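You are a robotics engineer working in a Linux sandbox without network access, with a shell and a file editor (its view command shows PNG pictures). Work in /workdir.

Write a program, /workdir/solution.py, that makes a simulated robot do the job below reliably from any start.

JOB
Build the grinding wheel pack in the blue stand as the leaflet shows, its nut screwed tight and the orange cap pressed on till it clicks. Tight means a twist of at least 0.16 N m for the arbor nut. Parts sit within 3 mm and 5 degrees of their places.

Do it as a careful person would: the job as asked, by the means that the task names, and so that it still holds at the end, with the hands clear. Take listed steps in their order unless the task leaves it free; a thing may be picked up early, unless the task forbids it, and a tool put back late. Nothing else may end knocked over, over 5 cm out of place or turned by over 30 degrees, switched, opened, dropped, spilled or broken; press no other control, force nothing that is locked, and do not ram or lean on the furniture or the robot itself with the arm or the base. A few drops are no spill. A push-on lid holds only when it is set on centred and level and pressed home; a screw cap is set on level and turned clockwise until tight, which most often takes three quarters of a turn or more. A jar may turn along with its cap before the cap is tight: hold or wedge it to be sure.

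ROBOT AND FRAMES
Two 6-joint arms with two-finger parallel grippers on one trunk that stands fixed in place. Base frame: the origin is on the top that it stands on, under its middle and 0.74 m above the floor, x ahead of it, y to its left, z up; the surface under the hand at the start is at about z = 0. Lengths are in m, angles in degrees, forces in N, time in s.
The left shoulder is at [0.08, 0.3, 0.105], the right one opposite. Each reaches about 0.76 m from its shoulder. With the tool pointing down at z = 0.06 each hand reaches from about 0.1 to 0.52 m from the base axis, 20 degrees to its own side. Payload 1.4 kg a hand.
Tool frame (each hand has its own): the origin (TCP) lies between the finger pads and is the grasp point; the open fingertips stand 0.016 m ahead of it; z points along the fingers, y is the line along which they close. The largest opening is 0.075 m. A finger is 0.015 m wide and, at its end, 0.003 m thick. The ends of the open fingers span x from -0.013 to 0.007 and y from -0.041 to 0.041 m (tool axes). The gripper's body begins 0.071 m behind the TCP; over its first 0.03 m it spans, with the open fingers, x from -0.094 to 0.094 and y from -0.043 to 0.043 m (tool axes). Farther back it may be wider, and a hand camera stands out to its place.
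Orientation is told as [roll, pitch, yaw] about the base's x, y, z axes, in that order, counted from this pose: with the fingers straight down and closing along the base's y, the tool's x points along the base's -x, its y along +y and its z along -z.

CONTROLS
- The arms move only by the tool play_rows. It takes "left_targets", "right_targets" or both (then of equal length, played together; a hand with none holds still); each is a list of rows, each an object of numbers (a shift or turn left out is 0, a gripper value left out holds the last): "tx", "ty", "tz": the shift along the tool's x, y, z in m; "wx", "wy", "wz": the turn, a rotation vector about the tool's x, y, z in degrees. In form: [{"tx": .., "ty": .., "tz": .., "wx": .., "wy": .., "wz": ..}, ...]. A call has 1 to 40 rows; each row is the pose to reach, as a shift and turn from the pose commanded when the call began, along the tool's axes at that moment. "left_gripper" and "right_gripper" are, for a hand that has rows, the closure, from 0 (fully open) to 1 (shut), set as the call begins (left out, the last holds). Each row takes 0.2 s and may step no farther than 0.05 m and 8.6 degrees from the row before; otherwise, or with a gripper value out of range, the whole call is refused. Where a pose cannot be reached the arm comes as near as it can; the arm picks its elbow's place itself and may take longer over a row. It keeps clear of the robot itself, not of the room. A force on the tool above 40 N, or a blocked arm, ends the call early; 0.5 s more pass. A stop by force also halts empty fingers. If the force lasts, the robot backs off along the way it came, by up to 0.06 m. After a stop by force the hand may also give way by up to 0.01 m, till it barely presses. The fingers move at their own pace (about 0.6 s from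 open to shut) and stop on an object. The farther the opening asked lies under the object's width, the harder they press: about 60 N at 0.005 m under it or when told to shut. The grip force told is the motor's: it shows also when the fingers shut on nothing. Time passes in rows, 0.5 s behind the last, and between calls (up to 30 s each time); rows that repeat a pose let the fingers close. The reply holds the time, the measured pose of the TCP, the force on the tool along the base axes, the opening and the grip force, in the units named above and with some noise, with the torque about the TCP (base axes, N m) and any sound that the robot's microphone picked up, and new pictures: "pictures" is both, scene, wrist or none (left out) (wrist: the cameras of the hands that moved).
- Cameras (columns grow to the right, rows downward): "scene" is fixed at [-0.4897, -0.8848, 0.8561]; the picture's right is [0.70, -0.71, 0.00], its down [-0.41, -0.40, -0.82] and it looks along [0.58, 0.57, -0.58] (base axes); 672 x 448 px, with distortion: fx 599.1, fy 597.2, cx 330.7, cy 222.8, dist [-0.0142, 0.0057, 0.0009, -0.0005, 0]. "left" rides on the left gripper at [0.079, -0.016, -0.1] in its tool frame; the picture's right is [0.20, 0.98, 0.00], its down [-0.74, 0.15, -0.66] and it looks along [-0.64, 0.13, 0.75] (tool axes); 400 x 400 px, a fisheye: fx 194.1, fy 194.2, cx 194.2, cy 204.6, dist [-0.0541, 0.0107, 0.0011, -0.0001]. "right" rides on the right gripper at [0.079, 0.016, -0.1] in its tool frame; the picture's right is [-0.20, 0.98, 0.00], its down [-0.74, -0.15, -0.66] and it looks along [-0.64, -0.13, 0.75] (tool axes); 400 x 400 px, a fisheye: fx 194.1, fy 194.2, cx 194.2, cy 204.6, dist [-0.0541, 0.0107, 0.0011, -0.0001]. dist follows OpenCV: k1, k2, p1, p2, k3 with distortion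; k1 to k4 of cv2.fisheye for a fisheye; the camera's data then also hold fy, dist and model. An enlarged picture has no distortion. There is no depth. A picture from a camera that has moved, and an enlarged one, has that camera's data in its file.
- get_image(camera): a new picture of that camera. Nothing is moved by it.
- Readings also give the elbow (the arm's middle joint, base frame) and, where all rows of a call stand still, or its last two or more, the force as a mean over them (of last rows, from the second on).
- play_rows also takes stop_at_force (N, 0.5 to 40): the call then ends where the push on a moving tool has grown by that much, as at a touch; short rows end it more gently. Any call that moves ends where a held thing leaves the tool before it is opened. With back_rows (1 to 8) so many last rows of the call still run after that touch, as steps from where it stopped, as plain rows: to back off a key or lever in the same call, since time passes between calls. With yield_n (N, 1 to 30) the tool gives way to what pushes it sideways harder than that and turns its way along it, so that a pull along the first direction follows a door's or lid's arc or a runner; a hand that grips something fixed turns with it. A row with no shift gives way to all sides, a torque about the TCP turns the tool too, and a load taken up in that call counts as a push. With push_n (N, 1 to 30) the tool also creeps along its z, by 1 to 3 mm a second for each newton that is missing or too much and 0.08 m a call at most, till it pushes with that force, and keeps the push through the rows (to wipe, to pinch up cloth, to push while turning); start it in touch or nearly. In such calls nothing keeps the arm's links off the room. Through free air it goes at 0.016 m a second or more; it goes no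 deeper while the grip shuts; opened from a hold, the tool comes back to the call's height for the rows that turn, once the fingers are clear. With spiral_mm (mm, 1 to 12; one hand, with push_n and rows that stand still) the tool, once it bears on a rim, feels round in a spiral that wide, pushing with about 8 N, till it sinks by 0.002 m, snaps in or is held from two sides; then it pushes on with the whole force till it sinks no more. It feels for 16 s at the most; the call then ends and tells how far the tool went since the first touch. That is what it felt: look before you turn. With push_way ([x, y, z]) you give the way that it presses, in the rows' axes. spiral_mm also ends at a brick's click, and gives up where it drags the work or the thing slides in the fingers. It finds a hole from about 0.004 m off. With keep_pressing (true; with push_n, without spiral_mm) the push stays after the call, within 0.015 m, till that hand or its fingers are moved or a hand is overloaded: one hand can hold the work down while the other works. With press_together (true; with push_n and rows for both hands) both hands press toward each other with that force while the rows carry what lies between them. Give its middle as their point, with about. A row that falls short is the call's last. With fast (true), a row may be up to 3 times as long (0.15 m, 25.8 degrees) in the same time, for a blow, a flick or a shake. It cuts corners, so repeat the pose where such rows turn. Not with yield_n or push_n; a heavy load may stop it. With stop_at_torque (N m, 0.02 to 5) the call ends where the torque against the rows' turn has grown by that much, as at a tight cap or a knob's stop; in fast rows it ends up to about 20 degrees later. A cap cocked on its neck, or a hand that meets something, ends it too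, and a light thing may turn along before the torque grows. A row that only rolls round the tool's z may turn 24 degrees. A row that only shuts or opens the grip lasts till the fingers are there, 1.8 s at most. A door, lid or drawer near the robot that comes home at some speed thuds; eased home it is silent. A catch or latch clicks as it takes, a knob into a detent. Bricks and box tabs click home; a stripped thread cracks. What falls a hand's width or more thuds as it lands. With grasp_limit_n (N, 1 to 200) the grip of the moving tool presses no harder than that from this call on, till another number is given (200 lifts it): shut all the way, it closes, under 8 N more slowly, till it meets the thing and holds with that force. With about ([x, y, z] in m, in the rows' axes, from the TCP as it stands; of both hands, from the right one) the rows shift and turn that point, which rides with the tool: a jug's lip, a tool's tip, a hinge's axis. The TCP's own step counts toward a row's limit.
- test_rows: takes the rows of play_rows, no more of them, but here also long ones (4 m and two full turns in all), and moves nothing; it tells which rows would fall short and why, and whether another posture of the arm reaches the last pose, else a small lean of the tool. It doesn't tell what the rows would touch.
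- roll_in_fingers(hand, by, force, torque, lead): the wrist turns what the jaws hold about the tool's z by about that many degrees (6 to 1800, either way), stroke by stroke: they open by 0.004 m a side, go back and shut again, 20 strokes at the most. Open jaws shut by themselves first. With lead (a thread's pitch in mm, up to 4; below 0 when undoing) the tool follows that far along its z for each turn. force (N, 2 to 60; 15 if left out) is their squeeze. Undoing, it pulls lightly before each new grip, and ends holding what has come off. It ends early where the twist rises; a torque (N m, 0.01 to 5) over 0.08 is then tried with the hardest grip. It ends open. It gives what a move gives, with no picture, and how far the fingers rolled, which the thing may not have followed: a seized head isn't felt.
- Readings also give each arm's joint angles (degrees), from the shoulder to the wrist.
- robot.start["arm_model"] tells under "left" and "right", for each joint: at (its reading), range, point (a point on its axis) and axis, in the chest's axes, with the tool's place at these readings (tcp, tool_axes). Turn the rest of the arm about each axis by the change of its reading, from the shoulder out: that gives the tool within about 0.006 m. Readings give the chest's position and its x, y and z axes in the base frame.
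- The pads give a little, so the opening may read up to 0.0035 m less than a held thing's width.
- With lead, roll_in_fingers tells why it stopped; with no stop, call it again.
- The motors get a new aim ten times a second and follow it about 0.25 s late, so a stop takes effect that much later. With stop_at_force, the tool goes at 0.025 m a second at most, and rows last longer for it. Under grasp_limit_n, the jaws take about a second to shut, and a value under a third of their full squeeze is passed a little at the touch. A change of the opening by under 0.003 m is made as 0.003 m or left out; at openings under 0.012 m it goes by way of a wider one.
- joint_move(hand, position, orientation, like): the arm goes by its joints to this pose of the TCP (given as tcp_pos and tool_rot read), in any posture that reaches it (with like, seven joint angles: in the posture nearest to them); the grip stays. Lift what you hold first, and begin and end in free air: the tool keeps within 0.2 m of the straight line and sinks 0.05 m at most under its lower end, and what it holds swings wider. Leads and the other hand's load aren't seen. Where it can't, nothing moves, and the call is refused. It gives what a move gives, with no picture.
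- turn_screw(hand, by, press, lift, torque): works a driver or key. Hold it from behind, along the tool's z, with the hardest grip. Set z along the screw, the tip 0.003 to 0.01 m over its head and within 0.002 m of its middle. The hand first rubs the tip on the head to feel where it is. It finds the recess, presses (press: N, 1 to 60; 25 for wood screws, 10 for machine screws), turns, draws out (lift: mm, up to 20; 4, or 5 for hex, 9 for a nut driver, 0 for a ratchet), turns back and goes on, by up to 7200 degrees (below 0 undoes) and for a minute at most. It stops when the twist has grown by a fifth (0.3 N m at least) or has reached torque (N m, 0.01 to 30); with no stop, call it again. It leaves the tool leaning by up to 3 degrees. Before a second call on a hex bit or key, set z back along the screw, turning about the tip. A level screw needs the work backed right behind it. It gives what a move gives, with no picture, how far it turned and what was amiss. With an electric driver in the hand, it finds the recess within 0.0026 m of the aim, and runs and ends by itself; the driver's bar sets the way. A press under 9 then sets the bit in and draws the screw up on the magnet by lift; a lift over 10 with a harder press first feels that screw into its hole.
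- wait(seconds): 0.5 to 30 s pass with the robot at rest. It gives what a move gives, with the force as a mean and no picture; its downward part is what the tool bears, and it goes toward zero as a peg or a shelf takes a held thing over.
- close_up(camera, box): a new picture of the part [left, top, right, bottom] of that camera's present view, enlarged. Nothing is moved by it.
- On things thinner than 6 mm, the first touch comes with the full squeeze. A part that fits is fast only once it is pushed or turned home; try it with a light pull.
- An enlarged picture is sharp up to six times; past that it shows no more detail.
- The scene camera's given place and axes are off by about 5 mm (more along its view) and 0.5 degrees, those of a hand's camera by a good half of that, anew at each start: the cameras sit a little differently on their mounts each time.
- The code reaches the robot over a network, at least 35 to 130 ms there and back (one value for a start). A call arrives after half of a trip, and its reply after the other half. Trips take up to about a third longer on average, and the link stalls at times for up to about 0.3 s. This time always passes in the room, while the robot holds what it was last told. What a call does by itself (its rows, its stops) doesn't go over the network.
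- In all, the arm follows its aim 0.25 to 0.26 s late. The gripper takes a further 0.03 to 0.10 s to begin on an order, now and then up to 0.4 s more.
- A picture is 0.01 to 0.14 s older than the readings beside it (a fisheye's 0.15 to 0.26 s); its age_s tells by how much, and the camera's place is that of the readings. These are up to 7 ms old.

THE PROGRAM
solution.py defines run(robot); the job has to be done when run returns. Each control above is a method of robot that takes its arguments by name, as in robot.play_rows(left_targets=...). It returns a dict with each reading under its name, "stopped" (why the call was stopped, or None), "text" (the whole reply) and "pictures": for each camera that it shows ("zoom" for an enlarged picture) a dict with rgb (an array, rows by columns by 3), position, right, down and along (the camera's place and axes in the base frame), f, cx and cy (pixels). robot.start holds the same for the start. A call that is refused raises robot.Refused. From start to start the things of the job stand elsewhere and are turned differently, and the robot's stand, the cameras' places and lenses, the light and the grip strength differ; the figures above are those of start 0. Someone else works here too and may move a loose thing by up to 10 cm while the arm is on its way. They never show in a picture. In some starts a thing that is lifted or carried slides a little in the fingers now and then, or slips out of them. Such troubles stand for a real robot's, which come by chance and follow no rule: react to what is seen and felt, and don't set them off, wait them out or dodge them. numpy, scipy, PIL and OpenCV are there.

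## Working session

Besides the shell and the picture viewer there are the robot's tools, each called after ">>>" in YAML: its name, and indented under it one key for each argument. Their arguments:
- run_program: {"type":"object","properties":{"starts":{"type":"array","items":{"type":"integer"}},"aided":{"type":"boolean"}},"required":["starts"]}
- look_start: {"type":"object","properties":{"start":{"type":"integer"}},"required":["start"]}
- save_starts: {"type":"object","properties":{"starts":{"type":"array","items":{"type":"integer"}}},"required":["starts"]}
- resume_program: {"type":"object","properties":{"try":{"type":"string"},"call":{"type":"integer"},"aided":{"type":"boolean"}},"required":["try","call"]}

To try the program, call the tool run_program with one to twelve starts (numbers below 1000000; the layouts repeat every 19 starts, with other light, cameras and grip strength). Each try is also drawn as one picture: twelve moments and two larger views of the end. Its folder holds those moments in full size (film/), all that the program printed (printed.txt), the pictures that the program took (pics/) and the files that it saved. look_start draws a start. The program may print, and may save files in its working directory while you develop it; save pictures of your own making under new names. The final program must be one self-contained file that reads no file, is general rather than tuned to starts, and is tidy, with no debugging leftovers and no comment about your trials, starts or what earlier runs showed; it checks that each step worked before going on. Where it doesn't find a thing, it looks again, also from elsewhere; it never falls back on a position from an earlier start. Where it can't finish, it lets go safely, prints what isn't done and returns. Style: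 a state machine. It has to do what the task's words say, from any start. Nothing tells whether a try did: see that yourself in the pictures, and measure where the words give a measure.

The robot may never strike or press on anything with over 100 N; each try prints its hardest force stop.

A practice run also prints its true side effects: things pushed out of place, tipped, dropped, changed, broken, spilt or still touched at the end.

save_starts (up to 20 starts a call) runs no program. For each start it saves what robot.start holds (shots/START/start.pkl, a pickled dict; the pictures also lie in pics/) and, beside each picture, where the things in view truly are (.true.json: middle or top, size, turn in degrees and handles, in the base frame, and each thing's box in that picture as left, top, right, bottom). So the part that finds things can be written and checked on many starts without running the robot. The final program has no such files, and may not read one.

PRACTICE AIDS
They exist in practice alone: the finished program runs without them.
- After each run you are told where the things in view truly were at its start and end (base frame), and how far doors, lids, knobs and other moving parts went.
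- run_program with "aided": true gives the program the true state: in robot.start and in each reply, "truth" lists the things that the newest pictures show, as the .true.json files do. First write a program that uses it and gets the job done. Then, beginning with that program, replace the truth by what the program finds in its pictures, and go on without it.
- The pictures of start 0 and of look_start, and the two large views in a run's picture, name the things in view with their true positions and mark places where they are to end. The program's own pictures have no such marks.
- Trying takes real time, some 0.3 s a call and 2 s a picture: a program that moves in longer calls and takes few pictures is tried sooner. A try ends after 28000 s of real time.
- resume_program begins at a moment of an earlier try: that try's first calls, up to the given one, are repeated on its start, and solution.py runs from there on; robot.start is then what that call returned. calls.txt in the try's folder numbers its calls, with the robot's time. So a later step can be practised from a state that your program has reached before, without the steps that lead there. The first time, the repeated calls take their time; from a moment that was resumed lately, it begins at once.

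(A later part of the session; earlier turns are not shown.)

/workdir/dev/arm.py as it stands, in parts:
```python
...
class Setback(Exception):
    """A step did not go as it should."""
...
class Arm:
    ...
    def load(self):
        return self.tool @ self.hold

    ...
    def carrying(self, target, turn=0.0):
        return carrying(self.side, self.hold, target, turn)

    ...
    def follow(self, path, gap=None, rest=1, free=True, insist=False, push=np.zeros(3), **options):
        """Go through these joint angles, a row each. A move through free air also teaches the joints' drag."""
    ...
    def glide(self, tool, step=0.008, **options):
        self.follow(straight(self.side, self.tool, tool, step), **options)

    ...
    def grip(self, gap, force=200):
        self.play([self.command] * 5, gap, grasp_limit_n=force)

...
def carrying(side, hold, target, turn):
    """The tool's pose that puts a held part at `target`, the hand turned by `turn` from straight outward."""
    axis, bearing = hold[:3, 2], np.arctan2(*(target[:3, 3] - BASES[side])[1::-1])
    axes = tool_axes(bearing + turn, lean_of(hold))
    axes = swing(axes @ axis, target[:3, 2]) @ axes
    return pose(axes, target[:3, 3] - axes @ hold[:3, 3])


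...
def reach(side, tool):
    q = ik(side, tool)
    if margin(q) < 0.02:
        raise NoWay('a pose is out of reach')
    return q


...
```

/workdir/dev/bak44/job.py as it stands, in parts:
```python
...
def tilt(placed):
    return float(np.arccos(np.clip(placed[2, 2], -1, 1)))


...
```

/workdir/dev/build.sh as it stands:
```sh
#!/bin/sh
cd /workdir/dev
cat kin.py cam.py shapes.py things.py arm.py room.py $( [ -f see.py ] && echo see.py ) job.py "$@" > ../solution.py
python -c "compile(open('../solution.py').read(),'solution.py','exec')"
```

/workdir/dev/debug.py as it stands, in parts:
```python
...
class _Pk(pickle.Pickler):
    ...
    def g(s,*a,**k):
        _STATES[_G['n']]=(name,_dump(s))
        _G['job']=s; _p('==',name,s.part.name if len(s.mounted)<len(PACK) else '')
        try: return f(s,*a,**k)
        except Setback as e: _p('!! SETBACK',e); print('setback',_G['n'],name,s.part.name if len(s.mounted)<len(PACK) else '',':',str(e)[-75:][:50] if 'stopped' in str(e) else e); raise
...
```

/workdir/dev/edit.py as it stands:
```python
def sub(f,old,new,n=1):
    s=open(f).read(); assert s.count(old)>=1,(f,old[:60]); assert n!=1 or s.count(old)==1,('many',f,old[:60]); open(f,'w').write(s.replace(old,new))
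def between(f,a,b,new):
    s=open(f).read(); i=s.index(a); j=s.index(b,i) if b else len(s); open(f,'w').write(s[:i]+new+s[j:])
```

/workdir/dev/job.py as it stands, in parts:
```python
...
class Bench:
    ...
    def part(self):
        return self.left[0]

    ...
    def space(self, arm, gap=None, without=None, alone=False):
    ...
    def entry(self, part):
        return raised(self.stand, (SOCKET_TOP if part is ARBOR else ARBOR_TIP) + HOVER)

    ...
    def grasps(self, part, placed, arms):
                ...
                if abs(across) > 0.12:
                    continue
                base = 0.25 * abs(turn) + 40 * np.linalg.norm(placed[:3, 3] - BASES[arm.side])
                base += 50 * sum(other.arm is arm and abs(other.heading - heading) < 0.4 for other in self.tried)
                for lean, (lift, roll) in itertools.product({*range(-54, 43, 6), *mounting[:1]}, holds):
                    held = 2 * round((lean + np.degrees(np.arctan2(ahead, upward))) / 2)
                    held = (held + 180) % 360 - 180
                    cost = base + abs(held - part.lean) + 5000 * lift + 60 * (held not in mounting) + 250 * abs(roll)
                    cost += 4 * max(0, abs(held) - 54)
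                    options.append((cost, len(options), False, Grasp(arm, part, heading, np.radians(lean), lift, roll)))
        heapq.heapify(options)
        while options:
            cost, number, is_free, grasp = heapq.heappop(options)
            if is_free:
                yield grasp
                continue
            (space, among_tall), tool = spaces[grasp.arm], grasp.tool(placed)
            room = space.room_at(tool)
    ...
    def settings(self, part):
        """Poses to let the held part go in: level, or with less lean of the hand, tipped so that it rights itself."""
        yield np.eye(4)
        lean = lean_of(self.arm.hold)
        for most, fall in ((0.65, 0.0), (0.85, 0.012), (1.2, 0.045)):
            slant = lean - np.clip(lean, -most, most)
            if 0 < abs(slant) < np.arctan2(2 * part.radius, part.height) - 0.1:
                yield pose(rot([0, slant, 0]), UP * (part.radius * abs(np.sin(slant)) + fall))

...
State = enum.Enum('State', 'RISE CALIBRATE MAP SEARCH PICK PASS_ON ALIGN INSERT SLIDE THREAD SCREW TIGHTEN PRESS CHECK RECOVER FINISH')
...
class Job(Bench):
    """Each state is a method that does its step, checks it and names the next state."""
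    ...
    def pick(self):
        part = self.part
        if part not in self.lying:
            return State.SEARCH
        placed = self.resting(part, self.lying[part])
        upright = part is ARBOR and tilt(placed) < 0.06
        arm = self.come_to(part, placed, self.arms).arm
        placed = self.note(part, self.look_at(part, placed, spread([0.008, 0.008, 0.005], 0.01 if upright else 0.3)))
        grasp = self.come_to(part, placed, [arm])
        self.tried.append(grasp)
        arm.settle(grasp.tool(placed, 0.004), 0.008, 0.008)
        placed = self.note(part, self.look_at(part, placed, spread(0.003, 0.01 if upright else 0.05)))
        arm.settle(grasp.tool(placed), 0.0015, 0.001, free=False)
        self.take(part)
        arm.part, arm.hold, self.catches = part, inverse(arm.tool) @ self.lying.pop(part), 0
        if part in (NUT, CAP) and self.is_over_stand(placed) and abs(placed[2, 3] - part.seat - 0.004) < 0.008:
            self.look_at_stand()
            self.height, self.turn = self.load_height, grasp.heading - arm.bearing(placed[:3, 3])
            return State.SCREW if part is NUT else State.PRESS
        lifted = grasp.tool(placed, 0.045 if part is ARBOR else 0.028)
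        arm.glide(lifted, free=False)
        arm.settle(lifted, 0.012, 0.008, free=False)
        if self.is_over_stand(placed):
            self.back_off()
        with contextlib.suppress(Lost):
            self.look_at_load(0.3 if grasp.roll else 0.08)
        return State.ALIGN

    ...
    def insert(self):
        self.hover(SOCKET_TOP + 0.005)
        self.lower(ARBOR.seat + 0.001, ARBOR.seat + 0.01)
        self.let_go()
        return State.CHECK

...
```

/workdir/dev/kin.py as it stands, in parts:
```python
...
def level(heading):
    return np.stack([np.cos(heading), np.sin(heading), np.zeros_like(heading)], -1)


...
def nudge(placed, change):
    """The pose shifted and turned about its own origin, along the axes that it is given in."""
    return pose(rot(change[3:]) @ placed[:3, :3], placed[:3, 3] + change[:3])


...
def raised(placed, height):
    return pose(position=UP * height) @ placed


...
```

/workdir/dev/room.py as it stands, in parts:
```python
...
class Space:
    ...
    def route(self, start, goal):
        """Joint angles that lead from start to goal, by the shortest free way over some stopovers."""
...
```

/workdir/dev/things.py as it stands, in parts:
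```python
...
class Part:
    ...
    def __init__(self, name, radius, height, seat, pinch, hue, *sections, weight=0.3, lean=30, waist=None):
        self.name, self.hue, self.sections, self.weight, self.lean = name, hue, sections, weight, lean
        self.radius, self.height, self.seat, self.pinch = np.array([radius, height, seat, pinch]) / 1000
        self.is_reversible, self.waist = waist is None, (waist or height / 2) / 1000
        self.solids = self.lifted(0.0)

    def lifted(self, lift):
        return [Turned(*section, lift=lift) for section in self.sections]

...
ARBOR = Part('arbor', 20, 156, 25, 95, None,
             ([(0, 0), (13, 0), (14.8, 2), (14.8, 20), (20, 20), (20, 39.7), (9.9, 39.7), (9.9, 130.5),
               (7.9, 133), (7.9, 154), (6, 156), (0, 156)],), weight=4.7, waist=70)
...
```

```bash
cd /workdir; for s in 1 4 6 14 18; do echo "## $s"; sed -n '/== recover/,$p' runs/045_start$s/log.txt | grep "fit#.* arbor m\|grasp\|grip (0.0,)" | head -8 | cut -c1-215| sed 's/moved \[[^]]*\]//'; done; echo "## 12";  sed -n '/== recover/,$p' runs/045_start12/log.txt | grep "fit#.*arbor m 0.[5-9]\|grasp\|grip (0.0,)\|== pi\|== pa" | uniq | head -50 | sed 's/moved \[[^]]*\]//'| cut -c1-215
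```

```text
## 1
[129 271s]   fit#127 arbor m 0.27 at [ 572.  -146.3   18.6] tilt 90.1  | vs truth [145.8 173.5 -88.5] tilt 0
[129 271s]   fit#128 arbor m 0.45 at [579.9 -65.8  31.6] tilt 84.5  | vs truth [149.8 169.2 -67.9] tilt 0
[132 275s]   fit#129 arbor m 0.24 at [477.  -75.5   3.2] tilt 0.8  | vs truth [114.6 197.6 -25.8] tilt 0
[132 275s]   fit#130 arbor m 0.33 at [411.9 -60.5 110.2] tilt 107.3  | vs truth [119.4 189.7 -20. ] tilt 0
[133 275s]   fit#131 arbor m 0.49 at [ 363.4 -280.3   10.9] tilt 0.3  | vs truth [  0.5  -6.6 -18.1] tilt 0
[133 275s]   fit#132 arbor m 0.68 at [ 358.2 -281.8   21.5] tilt 2.5  | vs truth [-8.  -6.8 -7.5] tilt 0
[133 275s]   grasp right turn 20 lean 30 lift 0.0 0.0
[137 284s]   fit#133 arbor m 0.62 at [ 357.7 -280.    21.2] tilt 1.8  | vs truth [-7.8 -5.9 -7.9] tilt 0
## 4
[142 288s]   fit#139 arbor m 0.30 at [ 456.4 -227.2   18.3] tilt 89.7  | vs truth [ 66.3 232.3 -67.3] tilt 0
[142 288s]   fit#140 arbor m 0.35 at [ 441.6 -231.5   37.6] tilt 99.8  | vs truth [ 61.9 227.4 -61.6] tilt 0
[143 288s]   fit#141 arbor m 0.24 at [ 453.  -336.6    5.6] tilt 0.4  | vs truth [70.8 45.  -2.4] tilt 0
[143 288s]   fit#142 arbor m 0.32 at [ 389.2 -300.2  139.3] tilt 112.4  | vs truth [74.3 55.2 23.7] tilt 0
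[146 294s]   fit#143 arbor m 0.30 at [ 452.3 -337.9    6.2] tilt 0.5  | vs truth [70.4 43.5 -1.8] tilt 0
[146 294s]   fit#144 arbor m 0.43 at [ 374.9 -375.9  102.9] tilt 79.3  | vs truth [68.1 -8.9 31.4] tilt 0
[147 294s]   fit#145 arbor m 0.66 at [ 365.5 -387.7    7.8] tilt 0.4  | vs truth [-16.3  -5.3  -0.2] tilt 0
[147 294s]   fit#146 arbor m 0.60 at [ 364.2 -387.7    5.7] tilt 3.3  | vs truth [-13.4  -6.9  -2.4] tilt 0
## 6
[142 296s]   fit#137 arbor m 0.32 at [ 427.7 -144.9   23. ] tilt 90.2  | vs truth [118.4 309.7 -63.2] tilt 0
[142 296s]   fit#138 arbor m 0.36 at [ 412.9 -146.4   42.6] tilt 124.7  | vs truth [135.5 290.3 -87.9] tilt 0
[143 296s]   fit#139 arbor m 0.20 at [ 449.5 -126.9    7. ] tilt 1.2  | vs truth [147.7 251.5  -1. ] tilt 0
[143 296s]   fit#140 arbor m 0.31 at [ 453.9 -123.9  187.8] tilt 179.7  | vs truth [152.4 253.1  23.8] tilt 0
[144 296s]   fit#141 arbor m 0.29 at [ 420.5 -282.4   32.1] tilt 90.2  | vs truth [110.6 172.1 -54.2] tilt 0
[144 296s]   fit#142 arbor m 0.35 at [ 365.7 -270.9   96.4] tilt 135.2  | vs truth [109.6 137.7 -45. ] tilt 0
[145 296s]   fit#143 arbor m 0.70 at [ 300.8 -374.5    7.9] tilt 0.4  | vs truth [ 0.   3.1 -0.1] tilt 0
[145 296s]   fit#144 arbor m 0.60 at [ 303.6 -377.3    4.1] tilt 3.7  | vs truth [-0.6  3.5 -4. ] tilt 0
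## 14
[123 245s]   fit#129 arbor m 0.60 at [ 319.5 -439.9    7.3] tilt 1.1  | vs truth [-9.4 -3.5 -1.7] tilt 0
[123 245s]   fit#130 arbor m 0.64 at [ 316.6 -438.9    6.9] tilt 1.5  | vs truth [-10.4  -3.1  -2.2] tilt 0
[123 245s]   grasp right turn 20 lean 30 lift 0.0 0.0
[127 252s]   fit#131 arbor m 0.64 at [ 320.2 -439.1    6. ] tilt 1.2  | vs truth [-7.7 -2.9 -3. ] tilt 0
[127 252s]   grasp right turn 20 lean 30 lift 0.0 0.0
[131 257s]   fit#132 arbor m 0.59 at [ 319.1 -439.2    7.9] tilt 1.6  | vs truth [-8.  -3.1 -1.1] tilt 0
[132 259s]     grip (0.0,) gap 19.2 49.7
[134 262s]   fit#133 arbor m 0.43 at [ 324.6 -441.8   55. ] tilt 7.8  | vs truth [ 13.2 -11.   27.3] tilt 3
## 18
[133 262s]   fit#129 arbor m 0.25 at [479.7  65.5  24.7] tilt 90.5  | vs truth [108.2 217.  -62. ] tilt 0
[133 262s]   fit#130 arbor m 0.43 at [419.  135.3  97.4] tilt 131.6  | vs truth [ 96.3 251.5 -40.4] tilt 0
[134 262s]   fit#131 arbor m 0.33 at [495.7 -53.9  23.4] tilt 89.7  | vs truth [123.7  97.5 -62.2] tilt 0
[134 262s]   fit#132 arbor m 0.47 at [525.9  35.9 -21. ] tilt 54.8  | vs truth [109.7  74.7 -62. ] tilt 0
[135 262s]   fit#133 arbor m 0.22 at [ 565.9 -128.8   16.8] tilt 89.9  | vs truth [140.2  -8.4 -69. ] tilt 0
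[135 262s]   fit#134 arbor m 0.28 at [519.7 -61.3 -30.8] tilt 14.5  | vs truth [152.   -6.3 -41.3] tilt 0
[136 262s]   fit#135 arbor m 0.22 at [369.  -26.7  12.9] tilt 1.0  | vs truth [ 4.8 48.   4.9] tilt 0
[136 262s]   fit#136 arbor m 0.32 at [379.2 -33.7 175. ] tilt 167.6  | vs truth [31.8 34.4 12.8] tilt 0
## 12
[123 250s]   fit#128 arbor m 0.59 at [ 373.1 -226.4   10.8] tilt 91.1  | vs truth [  0.1   5.1 -14.7] tilt 96
[123 250s]   fit#129 arbor m 0.71 at [ 364.1 -228.1   25.5] tilt 95.6  | vs truth [-5.4  2.5 -6.2] tilt 96
[123 250s] == pick arbor
[123 250s]   grasp left turn -40 lean 42 lift 0.0 0.0
[128 266s]   fit#130 arbor m 0.53 at [ 369.7 -228.8   61.7] tilt 123.7  | vs truth [ -3.4 -10.5  -5.6] tilt 96
[150 318s]   fit#175 arbor m 0.58 at [ 371.8 -226.3    9.3] tilt 91.2  | vs truth [ -1.4   5.2 -16.3] tilt 96
[150 318s]   fit#176 arbor m 0.69 at [ 361.7 -228.8   25.8] tilt 96.0  | vs truth [-7.8  1.7 -6.3] tilt 96
[150 318s] == pick arbor
[150 318s]   grasp left turn -40 lean 42 lift 0.0 0.0
[155 336s]   fit#177 arbor m 0.52 at [ 368.9 -226.    61.4] tilt 125.3  | vs truth [-3.8 -9.  -7.6] tilt 96
[175 383s]   fit#218 arbor m 0.59 at [ 372.6 -226.9    9.6] tilt 91.2  | vs truth [ -0.4   4.6 -16. ] tilt 96
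[175 383s]   fit#219 arbor m 0.72 at [ 363.2 -228.9   24.9] tilt 95.8  | vs truth [-6.3  1.7 -6.9] tilt 96
[175 383s] == pick arbor
[175 383s]   grasp left turn -40 lean 42 lift 0.0 0.0
[180 397s]   fit#220 arbor m 0.50 at [ 371.  -230.2   36.7] tilt 85.6  | vs truth [-1.9  1.  18.7] tilt 96
[202 451s]   fit#261 arbor m 0.58 at [ 372.3 -226.7   11. ] tilt 91.3  | vs truth [ -0.6   4.8 -14.7] tilt 96
[202 451s]   fit#262 arbor m 0.71 at [ 363.3 -228.5   25.7] tilt 95.7  | vs truth [-6.2  2.1 -6. ] tilt 96
[202 451s] == pick arbor
[202 451s]   grasp left turn -40 lean 42 lift 0.0 0.0
[207 466s]   fit#263 arbor m 0.53 at [ 368.2 -227.1   61.1] tilt 124.6  | vs truth [-3.9 -9.6 -7.2] tilt 96
[229 516s]   fit#308 arbor m 0.60 at [ 372.4 -226.5    9. ] tilt 91.2  | vs truth [ -0.8   4.9 -16.6] tilt 96
[229 516s]   fit#309 arbor m 0.70 at [ 362.7 -228.8   24.7] tilt 95.8  | vs truth [-6.9  1.8 -7.3] tilt 96
[229 516s] == pick arbor
[229 516s]   grasp left turn -40 lean 42 lift 0.0 0.0
[234 533s]   fit#310 arbor m 0.54 at [ 367.7 -225.3   62.9] tilt 126.9  | vs truth [-4.5 -9.7 -7.9] tilt 96
[255 585s]   fit#353 arbor m 0.59 at [ 372.1 -226.6   10.2] tilt 91.3  | vs truth [ -1.1   4.8 -15.5] tilt 96
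[255 585s]   fit#354 arbor m 0.72 at [ 363.  -228.4   24.6] tilt 95.7  | vs truth [-6.7  2.2 -7.1] tilt 96
[255 585s] == pick arbor
[255 585s]   grasp left turn -40 lean 42 lift 0.0 0.0
[260 600s]   fit#355 arbor m 0.57 at [ 372.4 -228.5   36.9] tilt 84.5  | vs truth [-2.1  2.8 20.4] tilt 96
[260 600s]   grasp left turn -30 lean 42 lift 0.0 0.0
[271 616s]     grip (0.0,) gap 0.0 29.5
[273 620s] == pick arbor
[273 620s]   grasp left turn -30 lean 42 lift 0.0 0.0
[276 622s]   fit#357 arbor m 0.56 at [ 378.5 -222.8   10.3] tilt 62.8  | vs truth [-3.8  0.6 21.9] tilt 96
[276 622s]   grasp left turn -30 lean 42 lift 0.0 0.0
[305 683s]   fit#403 arbor m 0.60 at [ 369.4 -226.    12.1] tilt 90.9  | vs truth [ -1.5   5.5 -13.1] tilt 96
[305 683s]   fit#404 arbor m 0.74 at [ 360.8 -227.6   26. ] tilt 95.8  | vs truth [-6.2  3.  -5.8] tilt 96
[305 683s] == pick arbor
[305 683s]   grasp left turn -40 lean 42 lift 0.0 0.0
[331 754s]   fit#448 arbor m 0.58 at [ 368.9 -226.8   10.5] tilt 91.0  | vs truth [ -1.9   4.6 -14.9] tilt 96
[331 754s]   fit#449 arbor m 0.64 at [ 361.  -227.7   23.1] tilt 97.8  | vs truth [ -4.4   2.2 -11.5] tilt 96
[331 754s] == pick arbor
[331 754s]   grasp left turn -40 lean 42 lift 0.0 0.0
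[336 771s]   fit#450 arbor m 0.56 at [ 361.4 -230.6   11.6] tilt 74.2  | vs truth [-4.6 -2.9  8.8] tilt 96
[358 821s]   fit#495 arbor m 0.58 at [ 369.2 -226.1   10.2] tilt 91.2  | vs truth [ -1.3   5.4 -15.5] tilt 96
[358 821s]   fit#496 arbor m 0.61 at [ 361.6 -226.9   22.5] tilt 98.1  | vs truth [ -3.6   2.9 -12.5] tilt 96
[358 821s] == pick arbor
[358 821s]   grasp right turn 60 lean -6 lift 0.0 0.0
[362 832s]   grasp right turn 70 lean -6 lift 0.0 0.0
```

```bash
cd /workdir; cat fits.py; python - <<'EOF'
import pickle,cv2,numpy as np
I,F=pickle.load(open('runs/045_start12/fits.pkl','rb'))
ks=[129,130,220,355,356,497,498,499]
ims=[cv2.imdecode(I[k],1) for k in ks if k<len(I)]
while len(ims)%4: ims.append(ims[0]*0)
cv2.imwrite('/tmp/a.png',np.vstack([np.hstack(ims[i:i+4]) for i in range(0,len(ims),4)]))
EOF
sed -n '/^.358 .*== pick/,$p' runs/045_start12/log.txt | head -24 | sed 's/moved \[[^]]*\]//'| cut -c1-200
```

```text
import sys,pickle,cv2,numpy as np,glob
d=sorted(glob.glob(f'/workdir/runs/{sys.argv[1]}'))[-1]; I,F=pickle.load(open(d+'/fits.pkl','rb'))
idx=[]
for a in sys.argv[2:]:
    if '-' in a: x,y=a.split('-'); idx+=range(int(x),min(int(y)+1,len(I)))
    else: idx.append(int(a))
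n=len(idx); cols=min(n,4) if n<=12 else 6 if n<=30 else 8; s=400 if n<=12 else 300 if n<=30 else 230
W=np.zeros((s*((n+cols-1)//cols),s*cols,3),'uint8')
for k,i in enumerate(idx): W[k//cols*s:k//cols*s+s,k%cols*s:k%cols*s+s]=cv2.resize(cv2.imdecode(I[i],1),(s,s),interpolation=cv2.INTER_AREA)
cv2.imwrite('/tmp/a.png',W); print(d,len(I))
[358 821s] == pick arbor
[358 821s]   grasp right turn 60 lean -6 lift 0.0 0.0
[359 828s]     grip (0.05,) gap 50.1 0.1
[361 832s]     move r 16 miss [-3.2  2.4  0.8  0.5  0.2 -0.4] lead [ 0.4  1.3 -1.   1.1  1.2 -1.3] F [-6.7 -5.7 -2.9] T [0.15, -0.07, -0.08] z 121.8
[362 832s]   fit#497 arbor m 0.49 at [ 357.5 -230.8   33.1] tilt 96.5  | vs truth [-9.3 -0.4  0.3] tilt 96
[362 832s]     colour arbor 0.99
[362 832s]   note arbor [ 357.5 -230.8   33.1]
[362 832s]   grasp right turn 70 lean -6 lift 0.0 0.0
[364 834s]     move r 2 miss [-0.   0.6 -1.4  0.1  0.4 -0.3] lead [ 0.6 -1.8  0.8 -1.2  1.2 -1.2] F [6.5 3.9 2.1] T [0.04, 0.14, -0.09] z 117.0
[365 838s]     move r 11 miss [-0.1  1.6  0.5  0.3 -0.   0.6] lead [ 0.4  1.3  0.8 -1.1  1.4 -0.8] F [ 0.  -0.2  2.5] T [0.01, 0.15, -0.06] z 37.0
[366 838s]   fit#498 arbor m 0.64 at [ 359.6 -228.7   33.4] tilt 96.0  | vs truth [-6.9  1.7  1.3] tilt 96
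[366 838s]     colour arbor 0.99
[366 838s]   note arbor [ 359.6 -228.7   33.4]
[367 840s]     move r 1 miss [-0.9 -2.3 -0.  -0.4  0.2  0.3] lead [-0.5  1.4 -1.1 -1.3  1.1  0.9] F [-5.4 -3.1 -0.2] T [0.02, 0.16, 0.05] z 33.3
[368 841s]     move r 1 miss [ 0.3 -0.2 -0.7 -0.1 -0.1  0.2] lead [ 0.4  1.4 -1.4 -1.  -1.   1. ] F [-5.6 -4.6 -0.5] T [-0.13, 0.07, 0.09] z 32.6
[369 843s]     grip (0.0,) gap 19.2 57.9
[370 845s]     move r 6 miss [-4.  -3.  -4.5 -1.2  1.5 -0.1] lead [-0.1 -2.4 -1.2  0.2 -1.1 -0.6] F [ 0.   0.6 -8.6] T [0.15, -0.12, 0.0] z 73.8
[371 845s]   fit#499 arbor m 0.69 at [ 359.2 -232.    76.1] tilt 97.2  | vs truth [-7.3 -0.2  3.3] tilt 97
[371 845s]     colour arbor 1.00
[371 845s] == align arbor
[371 845s] == pass_on arbor
[371 845s] !! SETBACK there is no place to lay the arbor down
[371 845s] == recover arbor
[372 851s]     move r 3 miss [-3.9 -2.3 -3.1 -0.8  1.3  0.2] lead [-0.1 -2.  -1.3  0.3 -0.9 -0.5] F [ 0.2 -0.2 -6.9] T [0.16, -0.09, -0.02] z 100.6
```

View /tmp/a.png

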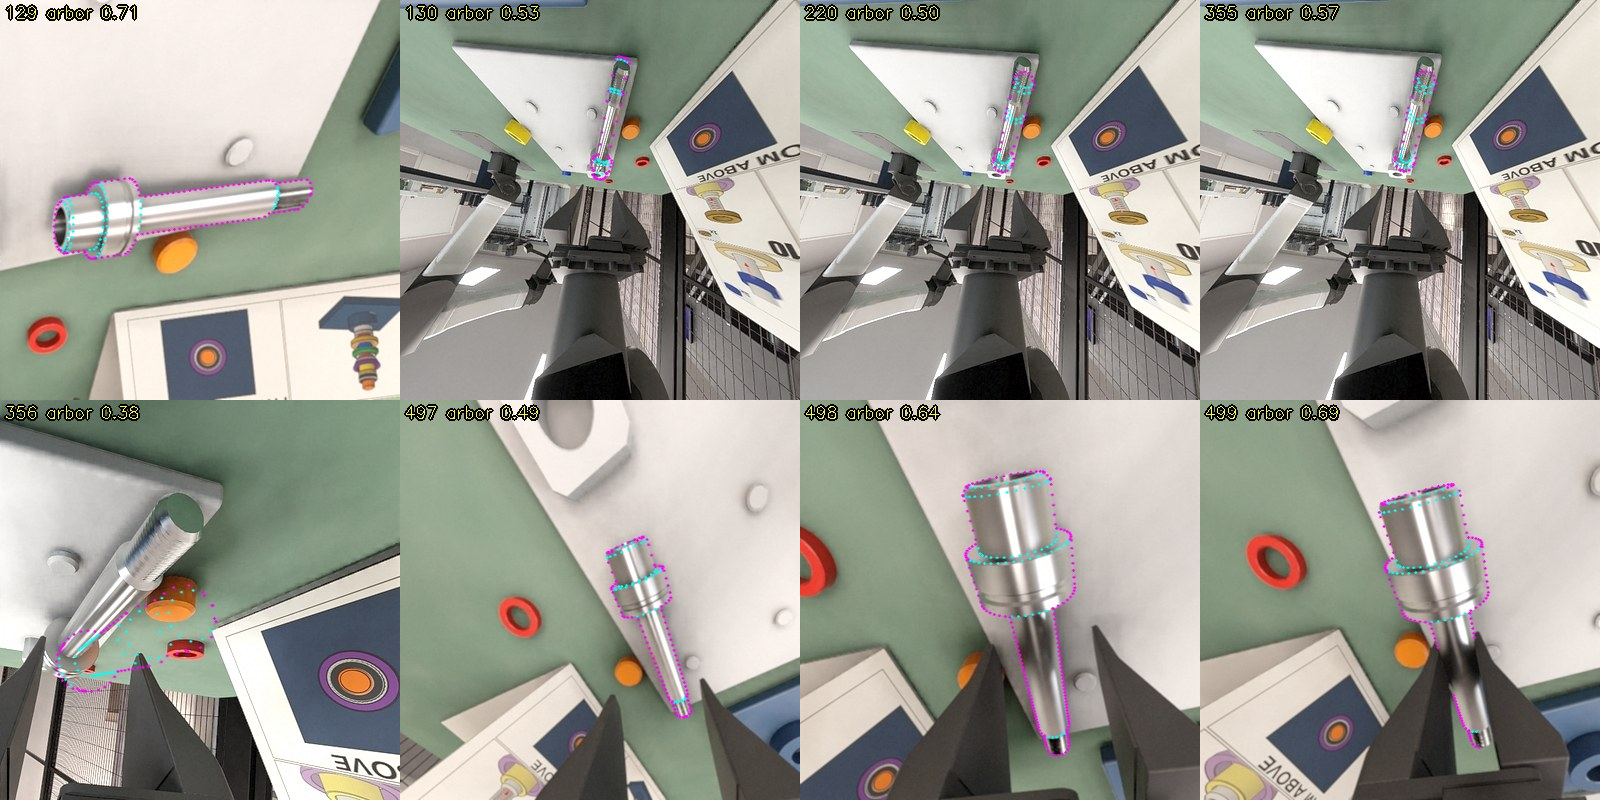

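```bash
cd /workdir/dev; cat > /tmp/e.py <<'EOF'
import sys; sys.path.insert(0,'/workdir/dev')
from edit import *
sub('job.py',"        upright = part is ARBOR and tilt(placed) < 0.06\n","        sway = 0.3 if part is not ARBOR else 0.01 if tilt(placed) < 0.06 else 0.05\n")
sub('job.py',"0.01 if upright else 0.3","sway")
sub('job.py',"0.01 if upright else 0.05","min(sway, 0.05)")
sub('job.py',"""                    cost += 4 * max(0, abs(held) - 54)
                    options.append((cost, len""","""                    if abs(held) < 52 + np.degrees(part.tipping):
                        options.append((cost + 4 * max(0, abs(held) - 54), len""")
sub('job.py',"np.arctan2(2 * part.radius, part.height) - 0.1","part.tipping - 0.1")
sub('things.py',"""        self.solids = self.lifted(0.0)
""","""        self.tipping = np.arctan2(2 * radius, height)
        self.solids = self.lifted(0.0)
""")
EOF
python /tmp/e.py; cat > x9.py <<'EOF'

_al=Job.align
def _align(s):
    if _G.get('dropped'): return _al(s)
    _G['dropped']=1
    arm=s.arm; g=np.random.default_rng(int(s.robot.start['pictures']['left']['rgb'].sum()))
    path=s.space(arm).route(arm.q,reach(arm.side,arm.carrying(raised(s.entry(s.part),.006))))
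    k=int(g.integers(1,4))
    arm.follow(path[:k]); arm.glide(nudge(arm.tool,np.r_[0,0,0,.3*level(g.uniform(0,7))]))
    arm.grip(.075); arm.glide(raised(arm.tool,.09))
    raise Setback('test drop')
Job.align=_align
_ck=Job.check
def _check(s): _ck(s); return State.FINISH
Job.check=_check
Job.finish=lambda s:print(len(s.mounted),s.trouble)
EOF
./build.sh debug.py x9.py
```

```text
(no output)
```

>>> run_program:
  starts: [1,4,6,12,14,18]
  aided: true

```text
start 1: the program ran to its end; ended at 364 s after 189 calls; force stops 0; side effects: none; picture: runs/046_start1/film.png
truly, at the start (base frame, m): arbor stand middle [0.31, 0.021, 0.023], turned -92.0 degrees; grinding arbor middle [0.363, -0.295, 0.087], turned -90.0 degrees; red spacer middle [0.262, -0.328, 0.013], turned 22.0 degrees; gold flat wheel middle [0.339, 0.155, 0.013], turned -30.0 degrees; blue spacer middle [0.098, -0.132, 0.008], turned 111.0 degrees; green bevel wheel middle [0.372, 0.346, 0.014], turned -91.0 degrees; red spacer middle [0.459, -0.251, 0.005], turned -8.0 degrees; purple cup wheel middle [0.182, 0.302, 0.009], turned 165.0 degrees; yellow spacer middle [0.2, -0.123, 0.011], turned -24.0 degrees; brass washer middle [0.432, 0.134, 0.008], turned 0.0 degrees; arbor nut middle [0.512, 0.312, 0.006], turned -141.0 degrees; thread cap middle [0.164, -0.011, 0.008], turned 136.0 degrees; wheel board middle [0.328, 0.262, 0.007], turned -91.0 degrees; spacer board middle [0.32, -0.21, 0.015], turned -90.0 degrees; duster middle [0.286, 0.542, 0.023], its own corners [[0.331, 0.58, 0.001], [0.387, 0.484, 0.002], [0.283, 0.556, 0.058], [0.262, 0.645, 0.001]], 23% lying open; leaflet middle [0.566, 0.049, 0.133], turned -91.0 degrees
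truly, at the end (base frame, m): arbor stand middle [0.31, 0.021, 0.023], turned -92.0 degrees; grinding arbor middle [0.31, 0.021, 0.103], turned -3.0 degrees; red spacer middle [0.262, -0.328, 0.013], turned 22.0 degrees; gold flat wheel middle [0.339, 0.155, 0.013], turned -30.0 degrees; blue spacer middle [0.098, -0.132, 0.008], turned 111.0 degrees; green bevel wheel middle [0.372, 0.346, 0.014], turned -91.0 degrees; red spacer middle [0.521, -0.26, 0.005], turned -43.0 degrees; purple cup wheel middle [0.182, 0.302, 0.009], turned 165.0 degrees; yellow spacer middle [0.2, -0.123, 0.011], turned -24.0 degrees; brass washer middle [0.432, 0.134, 0.008], turned 0.0 degrees; arbor nut middle [0.512, 0.312, 0.006], turned -141.0 degrees; duster middle [0.286, 0.542, 0.023], its own corners [[0.331, 0.58, 0.001], [0.387, 0.484, 0.002], [0.283, 0.556, 0.058], [0.262, 0.645, 0.001]], 23% lying open; leaflet middle [0.566, 0.049, 0.133], turned -91.0 degrees; wheel board middle [0.328, 0.262, 0.007], turned -91.0 degrees; spacer board middle [0.32, -0.21, 0.015], turned -90.0 degrees
1 a pose is out of reach
calls 189 cpu 81

start 4: the program ran to its end; ended at 1563 s after 648 calls; force stops 0; side effects: none; picture: runs/046_start4/film.png
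truly, at the start (base frame, m): arbor stand middle [0.29, -0.151, 0.023], turned -88.0 degrees; grinding arbor middle [0.366, -0.486, 0.087], turned -93.0 degrees; red spacer middle [0.194, -0.506, 0.005], turned -120.0 degrees; gold flat wheel middle [0.085, -0.1, 0.005], turned 69.0 degrees; blue spacer middle [0.408, -0.268, 0.014], turned -7.0 degrees; green bevel wheel middle [0.363, 0.155, 0.014], turned -90.0 degrees; red spacer middle [0.347, -0.318, 0.013], turned 43.0 degrees; purple cup wheel middle [0.158, 0.081, 0.009], turned -132.0 degrees; yellow spacer middle [0.299, -0.457, 0.019], turned 162.0 degrees; brass washer middle [0.567, 0.101, 0.004], turned -74.0 degrees; arbor nut middle [0.362, 0.013, 0.014], turned -89.0 degrees; thread cap middle [0.2, -0.334, 0.008], turned -139.0 degrees; duster middle [0.286, 0.342, 0.023], its own corners [[0.331, 0.38, 0.001], [0.387, 0.284, 0.002], [0.283, 0.356, 0.058], [0.262, 0.445, 0.001]], 23% lying open; spacer board middle [0.328, -0.398, 0.015], turned -93.0 degrees; leaflet middle [0.554, -0.178, 0.133], turned -90.0 degrees; wheel board middle [0.32, 0.07, 0.007], turned -90.0 degrees
truly, at the end (base frame, m): arbor stand middle [0.29, -0.151, 0.023], turned -88.0 degrees; grinding arbor middle [0.453, -0.279, 0.016], turned -4.0 degrees; gold flat wheel middle [0.085, -0.1, 0.005], turned 69.0 degrees; blue spacer middle [0.403, -0.263, 0.013], turned -9.0 degrees; green bevel wheel middle [0.363, 0.155, 0.014], turned -90.0 degrees; red spacer middle [0.347, -0.318, 0.013], turned 43.0 degrees; purple cup wheel middle [0.158, 0.081, 0.009], turned -132.0 degrees; yellow spacer middle [0.299, -0.457, 0.019], turned 162.0 degrees; brass washer middle [0.567, 0.101, 0.004], turned -74.0 degrees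; arbor nut middle [0.362, 0.013, 0.014], turned -89.0 degrees; thread cap middle [0.2, -0.334, 0.008], turned -139.0 degrees; leaflet middle [0.563, -0.176, 0.133], turned -88.0 degrees; duster middle [0.286, 0.342, 0.023], its own corners [[0.331, 0.38, 0.001], [0.387, 0.284, 0.002], [0.283, 0.356, 0.058], [0.262, 0.445, 0.001]], 23% lying open; spacer board middle [0.328, -0.398, 0.015], turned -93.0 degrees; wheel board middle [0.32, 0.07, 0.007], turned -90.0 degrees
setback 146 pick arbor : no hand can get at the arbor
setback 167 pick arbor : no hand can get at the arbor
setback 188 pick arbor : no hand can get at the arbor
setback 214 pick arbor : no hand can get at the arbor
setback 235 pick arbor : no hand can get at the arbor
setback 261 pick arbor : no hand can get at the arbor
setback 286 pick arbor : no hand can get at the arbor
setback 307 pick arbor : no hand can get at the arbor
setback 328 pick arbor : no hand can get at the arbor
setback 349 pick arbor : no hand can get at the arbor
setback 370 pick arbor : no hand can get at the arbor
setback 395 pick arbor : no hand can get at the arbor
setback 421 pick arbor : no hand can get at the arbor
setback 442 pick arbor : no hand can get at the arbor
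setback 463 pick arbor : no hand can get at the arbor
setback 484 pick arbor : no hand can get at the arbor
setback 510 pick arbor : no hand can get at the arbor
setback 535 pick arbor : no hand can get at the arbor
setback 556 pick arbor : no hand can get at the arbor
setback 577 pick arbor : no hand can get at the arbor
setback 602 pick arbor : no hand can get at the arbor
setback 627 pick arbor : no hand can get at the arbor
setback 648 pick arbor : no hand can get at the arbor
0 no hand can get at the arbor
calls 648 cpu 627

start 6: the program ran to its end; ended at 1295 s after 593 calls; force stops 0; side effects: none; picture: runs/046_start6/film.png
truly, at the start (base frame, m): arbor stand middle [0.248, -0.101, 0.023], turned -90.0 degrees; grinding arbor middle [0.298, -0.463, 0.087], turned -89.0 degrees; red spacer middle [0.297, -0.521, 0.009], turned 14.0 degrees; gold flat wheel middle [0.332, 0.037, 0.013], turned -23.0 degrees; blue spacer middle [0.153, -0.285, 0.012], turned -67.0 degrees; green bevel wheel middle [0.309, 0.213, 0.014], turned -92.0 degrees; red spacer middle [0.355, -0.38, 0.009], turned -105.0 degrees; purple cup wheel middle [0.477, 0.153, 0.009], turned 69.0 degrees; yellow spacer middle [0.413, -0.451, 0.011], turned -77.0 degrees; brass washer middle [0.062, 0.143, 0.004], turned -52.0 degrees; arbor nut middle [0.185, 0.221, 0.014], turned -113.0 degrees; thread cap middle [0.261, -0.218, 0.008], turned 5.0 degrees; spacer board middle [0.255, -0.378, 0.015], turned -89.0 degrees; leaflet middle [0.519, -0.116, 0.133], turned -92.0 degrees; duster middle [0.236, 0.392, 0.023], its own corners [[0.281, 0.43, 0.001], [0.337, 0.334, 0.002], [0.233, 0.406, 0.058], [0.212, 0.495, 0.001]], 23% lying open; wheel board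 middle [0.264, 0.129, 0.007], turned -92.0 degrees
truly, at the end (base frame, m): arbor stand middle [0.248, -0.101, 0.023], turned -90.0 degrees; grinding arbor middle [0.17, -0.202, 0.029], turned -1.0 degrees; red spacer middle [0.297, -0.523, 0.009], turned 14.0 degrees; gold flat wheel middle [0.332, 0.037, 0.013], turned -23.0 degrees; blue spacer middle [0.146, -0.311, 0.008], turned -76.0 degrees; red spacer middle [0.357, -0.382, 0.009], turned -103.0 degrees; purple cup wheel middle [0.477, 0.153, 0.009], turned 69.0 degrees; yellow spacer middle [0.413, -0.451, 0.011], turned -77.0 degrees; arbor nut middle [0.185, 0.221, 0.014], turned -113.0 degrees; thread cap middle [0.261, -0.218, 0.008], turned 5.0 degrees; duster middle [0.236, 0.392, 0.023], its own corners [[0.281, 0.43, 0.001], [0.337, 0.334, 0.002], [0.233, 0.406, 0.058], [0.212, 0.495, 0.001]], 23% lying open; spacer board middle [0.257, -0.38, 0.015], turned -90.0 degrees; wheel board middle [0.264, 0.129, 0.007], turned -92.0 degrees
setback 168 pick arbor : no hand can get at the arbor
setback 217 check arbor : the arbor is not on the stand
0 the arbor was not found
calls 593 cpu 485

start 12: the program ran to its end; ended at 912 s after 407 calls; force stops 0; side effects: none; picture: runs/046_start12/film.png
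truly, at the start (base frame, m): arbor stand middle [0.295, 0.012, 0.023], turned -88.0 degrees; grinding arbor middle [0.363, -0.295, 0.087], turned -90.0 degrees; red spacer middle [0.479, -0.233, 0.005], turned -108.0 degrees; gold flat wheel middle [0.114, 0.152, 0.005], turned 170.0 degrees; blue spacer middle [0.244, -0.353, 0.012], turned 24.0 degrees; green bevel wheel middle [0.368, 0.338, 0.014], turned -90.0 degrees; red spacer middle [0.411, -0.405, 0.005], turned 126.0 degrees; purple cup wheel middle [0.38, 0.183, 0.017], turned 2.0 degrees; yellow spacer middle [0.223, -0.168, 0.016], turned 96.0 degrees; brass washer middle [0.495, 0.406, 0.004], turned 43.0 degrees; arbor nut middle [0.292, 0.193, 0.014], turned -32.0 degrees; thread cap middle [0.422, -0.145, 0.008], turned -118.0 degrees; wheel board middle [0.326, 0.253, 0.007], turned -90.0 degrees; spacer board middle [0.32, -0.21, 0.015], turned -90.0 degrees; duster middle [0.286, 0.542, 0.023], its own corners [[0.331, 0.58, 0.001], [0.387, 0.484, 0.002], [0.283, 0.556, 0.058], [0.262, 0.645, 0.001]], 23% lying open; leaflet middle [0.583, 0.022, 0.133], turned -95.0 degrees
truly, at the end (base frame, m): arbor stand middle [0.295, 0.012, 0.023], turned -88.0 degrees; grinding arbor middle [0.245, -0.28, 0.021], turned -97.0 degrees; red spacer middle [0.479, -0.233, 0.005], turned -108.0 degrees; gold flat wheel middle [0.114, 0.152, 0.005], turned 170.0 degrees; blue spacer middle [0.244, -0.353, 0.012], turned 25.0 degrees; green bevel wheel middle [0.368, 0.338, 0.014], turned -90.0 degrees; red spacer middle [0.411, -0.405, 0.005], turned 126.0 degrees; purple cup wheel middle [0.38, 0.183, 0.017], turned 2.0 degrees; brass washer middle [0.495, 0.406, 0.004], turned 43.0 degrees; arbor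 nut middle [0.292, 0.193, 0.014], turned -32.0 degrees; thread cap middle [0.422, -0.145, 0.008], turned -118.0 degrees; duster middle [0.286, 0.542, 0.023], its own corners [[0.331, 0.58, 0.001], [0.387, 0.484, 0.002], [0.283, 0.556, 0.058], [0.262, 0.645, 0.001]], 23% lying open; wheel board middle [0.326, 0.253, 0.007], turned -90.0 degrees; spacer board middle [0.319, -0.21, 0.015], turned -90.0 degrees
0 the arbor was not found
calls 407 cpu 307

start 14: the program ran to its end; ended at 1835 s after 786 calls; force stops 0; side effects: none; picture: runs/046_start14/film.png
truly, at the start (base frame, m): arbor stand middle [0.221, -0.13, 0.023], turned -97.0 degrees; grinding arbor middle [0.313, -0.445, 0.087], turned -90.0 degrees; red spacer middle [0.296, -0.585, 0.005], turned 154.0 degrees; gold flat wheel middle [0.185, 0.056, 0.013], turned -168.0 degrees; blue spacer middle [0.058, -0.464, 0.008], turned -158.0 degrees; green bevel wheel middle [0.306, 0.198, 0.014], turned -89.0 degrees; red spacer middle [0.346, -0.237, 0.013], turned -58.0 degrees; purple cup wheel middle [0.12, 0.162, 0.009], turned 142.0 degrees; yellow spacer middle [0.341, -0.089, 0.011], turned -76.0 degrees; brass washer middle [0.33, 0.071, 0.012], turned 165.0 degrees; arbor nut middle [0.221, 0.231, 0.014], turned 140.0 degrees; thread cap middle [0.198, -0.443, 0.016], turned -159.0 degrees; spacer board middle [0.27, -0.36, 0.015], turned -90.0 degrees; duster middle [0.236, 0.392, 0.023], its own corners [[0.281, 0.43, 0.001], [0.337, 0.334, 0.002], [0.233, 0.406, 0.058], [0.212, 0.495, 0.001]], 23% lying open; leaflet middle [0.507, -0.101, 0.133], turned -86.0 degrees; wheel board middle [0.264, 0.112, 0.007], turned -89.0 degrees
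truly, at the end (base frame, m): arbor stand middle [0.221, -0.13, 0.023], turned -97.0 degrees; grinding arbor middle [0.436, -0.313, 0.016], turned 4.0 degrees; red spacer middle [0.296, -0.585, 0.005], turned 154.0 degrees; gold flat wheel middle [0.185, 0.056, 0.013], turned -168.0 degrees; blue spacer middle [0.058, -0.464, 0.008], turned -158.0 degrees; green bevel wheel middle [0.306, 0.198, 0.014], turned -89.0 degrees; red spacer middle [0.346, -0.237, 0.013], turned -58.0 degrees; purple cup wheel middle [0.12, 0.162, 0.009], turned 142.0 degrees; yellow spacer middle [0.341, -0.089, 0.011], turned -76.0 degrees; brass washer middle [0.33, 0.071, 0.012], turned 165.0 degrees; arbor nut middle [0.221, 0.231, 0.014], turned 140.0 degrees; thread cap middle [0.198, -0.443, 0.016], turned -159.0 degrees; duster middle [0.236, 0.392, 0.023], its own corners [[0.281, 0.43, 0.001], [0.337, 0.334, 0.002], [0.233, 0.406, 0.058], [0.212, 0.495, 0.001]], 23% lying open; spacer board middle [0.27, -0.36, 0.015], turned -90.0 degrees; leaflet middle [0.517, -0.095, 0.133], turned -84.0 degrees; wheel board middle [0.264, 0.112, 0.007], turned -89.0 degrees
setback 131 pick arbor : no hand can get at the arbor
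setback 158 pick arbor : no hand can get at the arbor
setback 185 pick arbor : no hand can get at the arbor
setback 213 pick arbor : no hand can get at the arbor
setback 240 pick arbor : no hand can get at the arbor
setback 350 pick arbor : no hand can get at the arbor
setback 377 pick arbor : no hand can get at the arbor
setback 406 pick arbor : no hand can get at the arbor
setback 434 pick arbor : no hand can get at the arbor
setback 461 pick arbor : no hand can get at the arbor
setback 487 pick arbor : no hand can get at the arbor
setback 515 pick arbor : no hand can get at the arbor
setback 541 pick arbor : no hand can get at the arbor
setback 568 pick arbor : no hand can get at the arbor
setback 595 pick arbor : no hand can get at the arbor
setback 622 pick arbor : no hand can get at the arbor
setback 649 pick arbor : no hand can get at the arbor
setback 676 pick arbor : no hand can get at the arbor
setback 704 pick arbor : no hand can get at the arbor
setback 731 pick arbor : no hand can get at the arbor
setback 759 pick arbor : no hand can get at the arbor
setback 786 pick arbor : no hand can get at the arbor
0 no hand can get at the arbor
calls 786 cpu 794

start 18: the program ran to its end; ended at 302 s after 167 calls; force stops 0; side effects: none; picture: runs/046_start18/film.png
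truly, at the start (base frame, m): arbor stand middle [0.284, 0.113, 0.023], turned -94.0 degrees; grinding arbor middle [0.363, -0.195, 0.087], turned -90.0 degrees; red spacer middle [0.239, -0.286, 0.005], turned -64.0 degrees; gold flat wheel middle [0.314, 0.297, 0.013], turned 25.0 degrees; blue spacer middle [0.571, -0.129, 0.008], turned 160.0 degrees; green bevel wheel middle [0.363, 0.455, 0.014], turned -90.0 degrees; red spacer middle [0.174, -0.06, 0.005], turned -8.0 degrees; purple cup wheel middle [0.162, 0.332, 0.009], turned 86.0 degrees; yellow spacer middle [0.401, -0.074, 0.019], turned -23.0 degrees; brass washer middle [0.392, 0.334, 0.012], turned 37.0 degrees; arbor nut middle [0.487, 0.39, 0.006], turned 172.0 degrees; thread cap middle [0.336, -0.297, 0.008], turned 89.0 degrees; wheel board middle [0.32, 0.37, 0.007], turned -90.0 degrees; spacer board middle [0.32, -0.11, 0.015], turned -90.0 degrees; leaflet middle [0.582, 0.125, 0.133], turned -87.0 degrees; duster middle [0.286, 0.642, 0.023], its own corners [[0.331, 0.68, 0.001], [0.387, 0.584, 0.002], [0.283, 0.656, 0.058], [0.262, 0.745, 0.001]], 23% lying open
truly, at the end (base frame, m): arbor stand middle [0.284, 0.113, 0.023], turned -94.0 degrees; grinding arbor middle [0.284, 0.113, 0.103], turned -59.0 degrees; red spacer middle [0.239, -0.286, 0.005], turned -64.0 degrees; gold flat wheel middle [0.314, 0.297, 0.013], turned 25.0 degrees; blue spacer middle [0.571, -0.129, 0.008], turned 160.0 degrees; green bevel wheel middle [0.363, 0.455, 0.014], turned -90.0 degrees; red spacer middle [0.174, -0.06, 0.005], turned -8.0 degrees; purple cup wheel middle [0.162, 0.332, 0.009], turned 86.0 degrees; yellow spacer middle [0.401, -0.074, 0.019], turned -23.0 degrees; brass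 washer middle [0.392, 0.334, 0.012], turned 37.0 degrees; arbor nut middle [0.487, 0.39, 0.006], turned 172.0 degrees; thread cap middle [0.336, -0.297, 0.008], turned 89.0 degrees; wheel board middle [0.32, 0.37, 0.007], turned -90.0 degrees; duster middle [0.286, 0.642, 0.023], its own corners [[0.331, 0.68, 0.001], [0.387, 0.584, 0.002], [0.283, 0.656, 0.058], [0.262, 0.745, 0.001]], 23% lying open; spacer board middle [0.32, -0.11, 0.015], turned -90.0 degrees; leaflet middle [0.582, 0.125, 0.133], turned -87.0 degrees
1 test drop
calls 167 cpu 74
```

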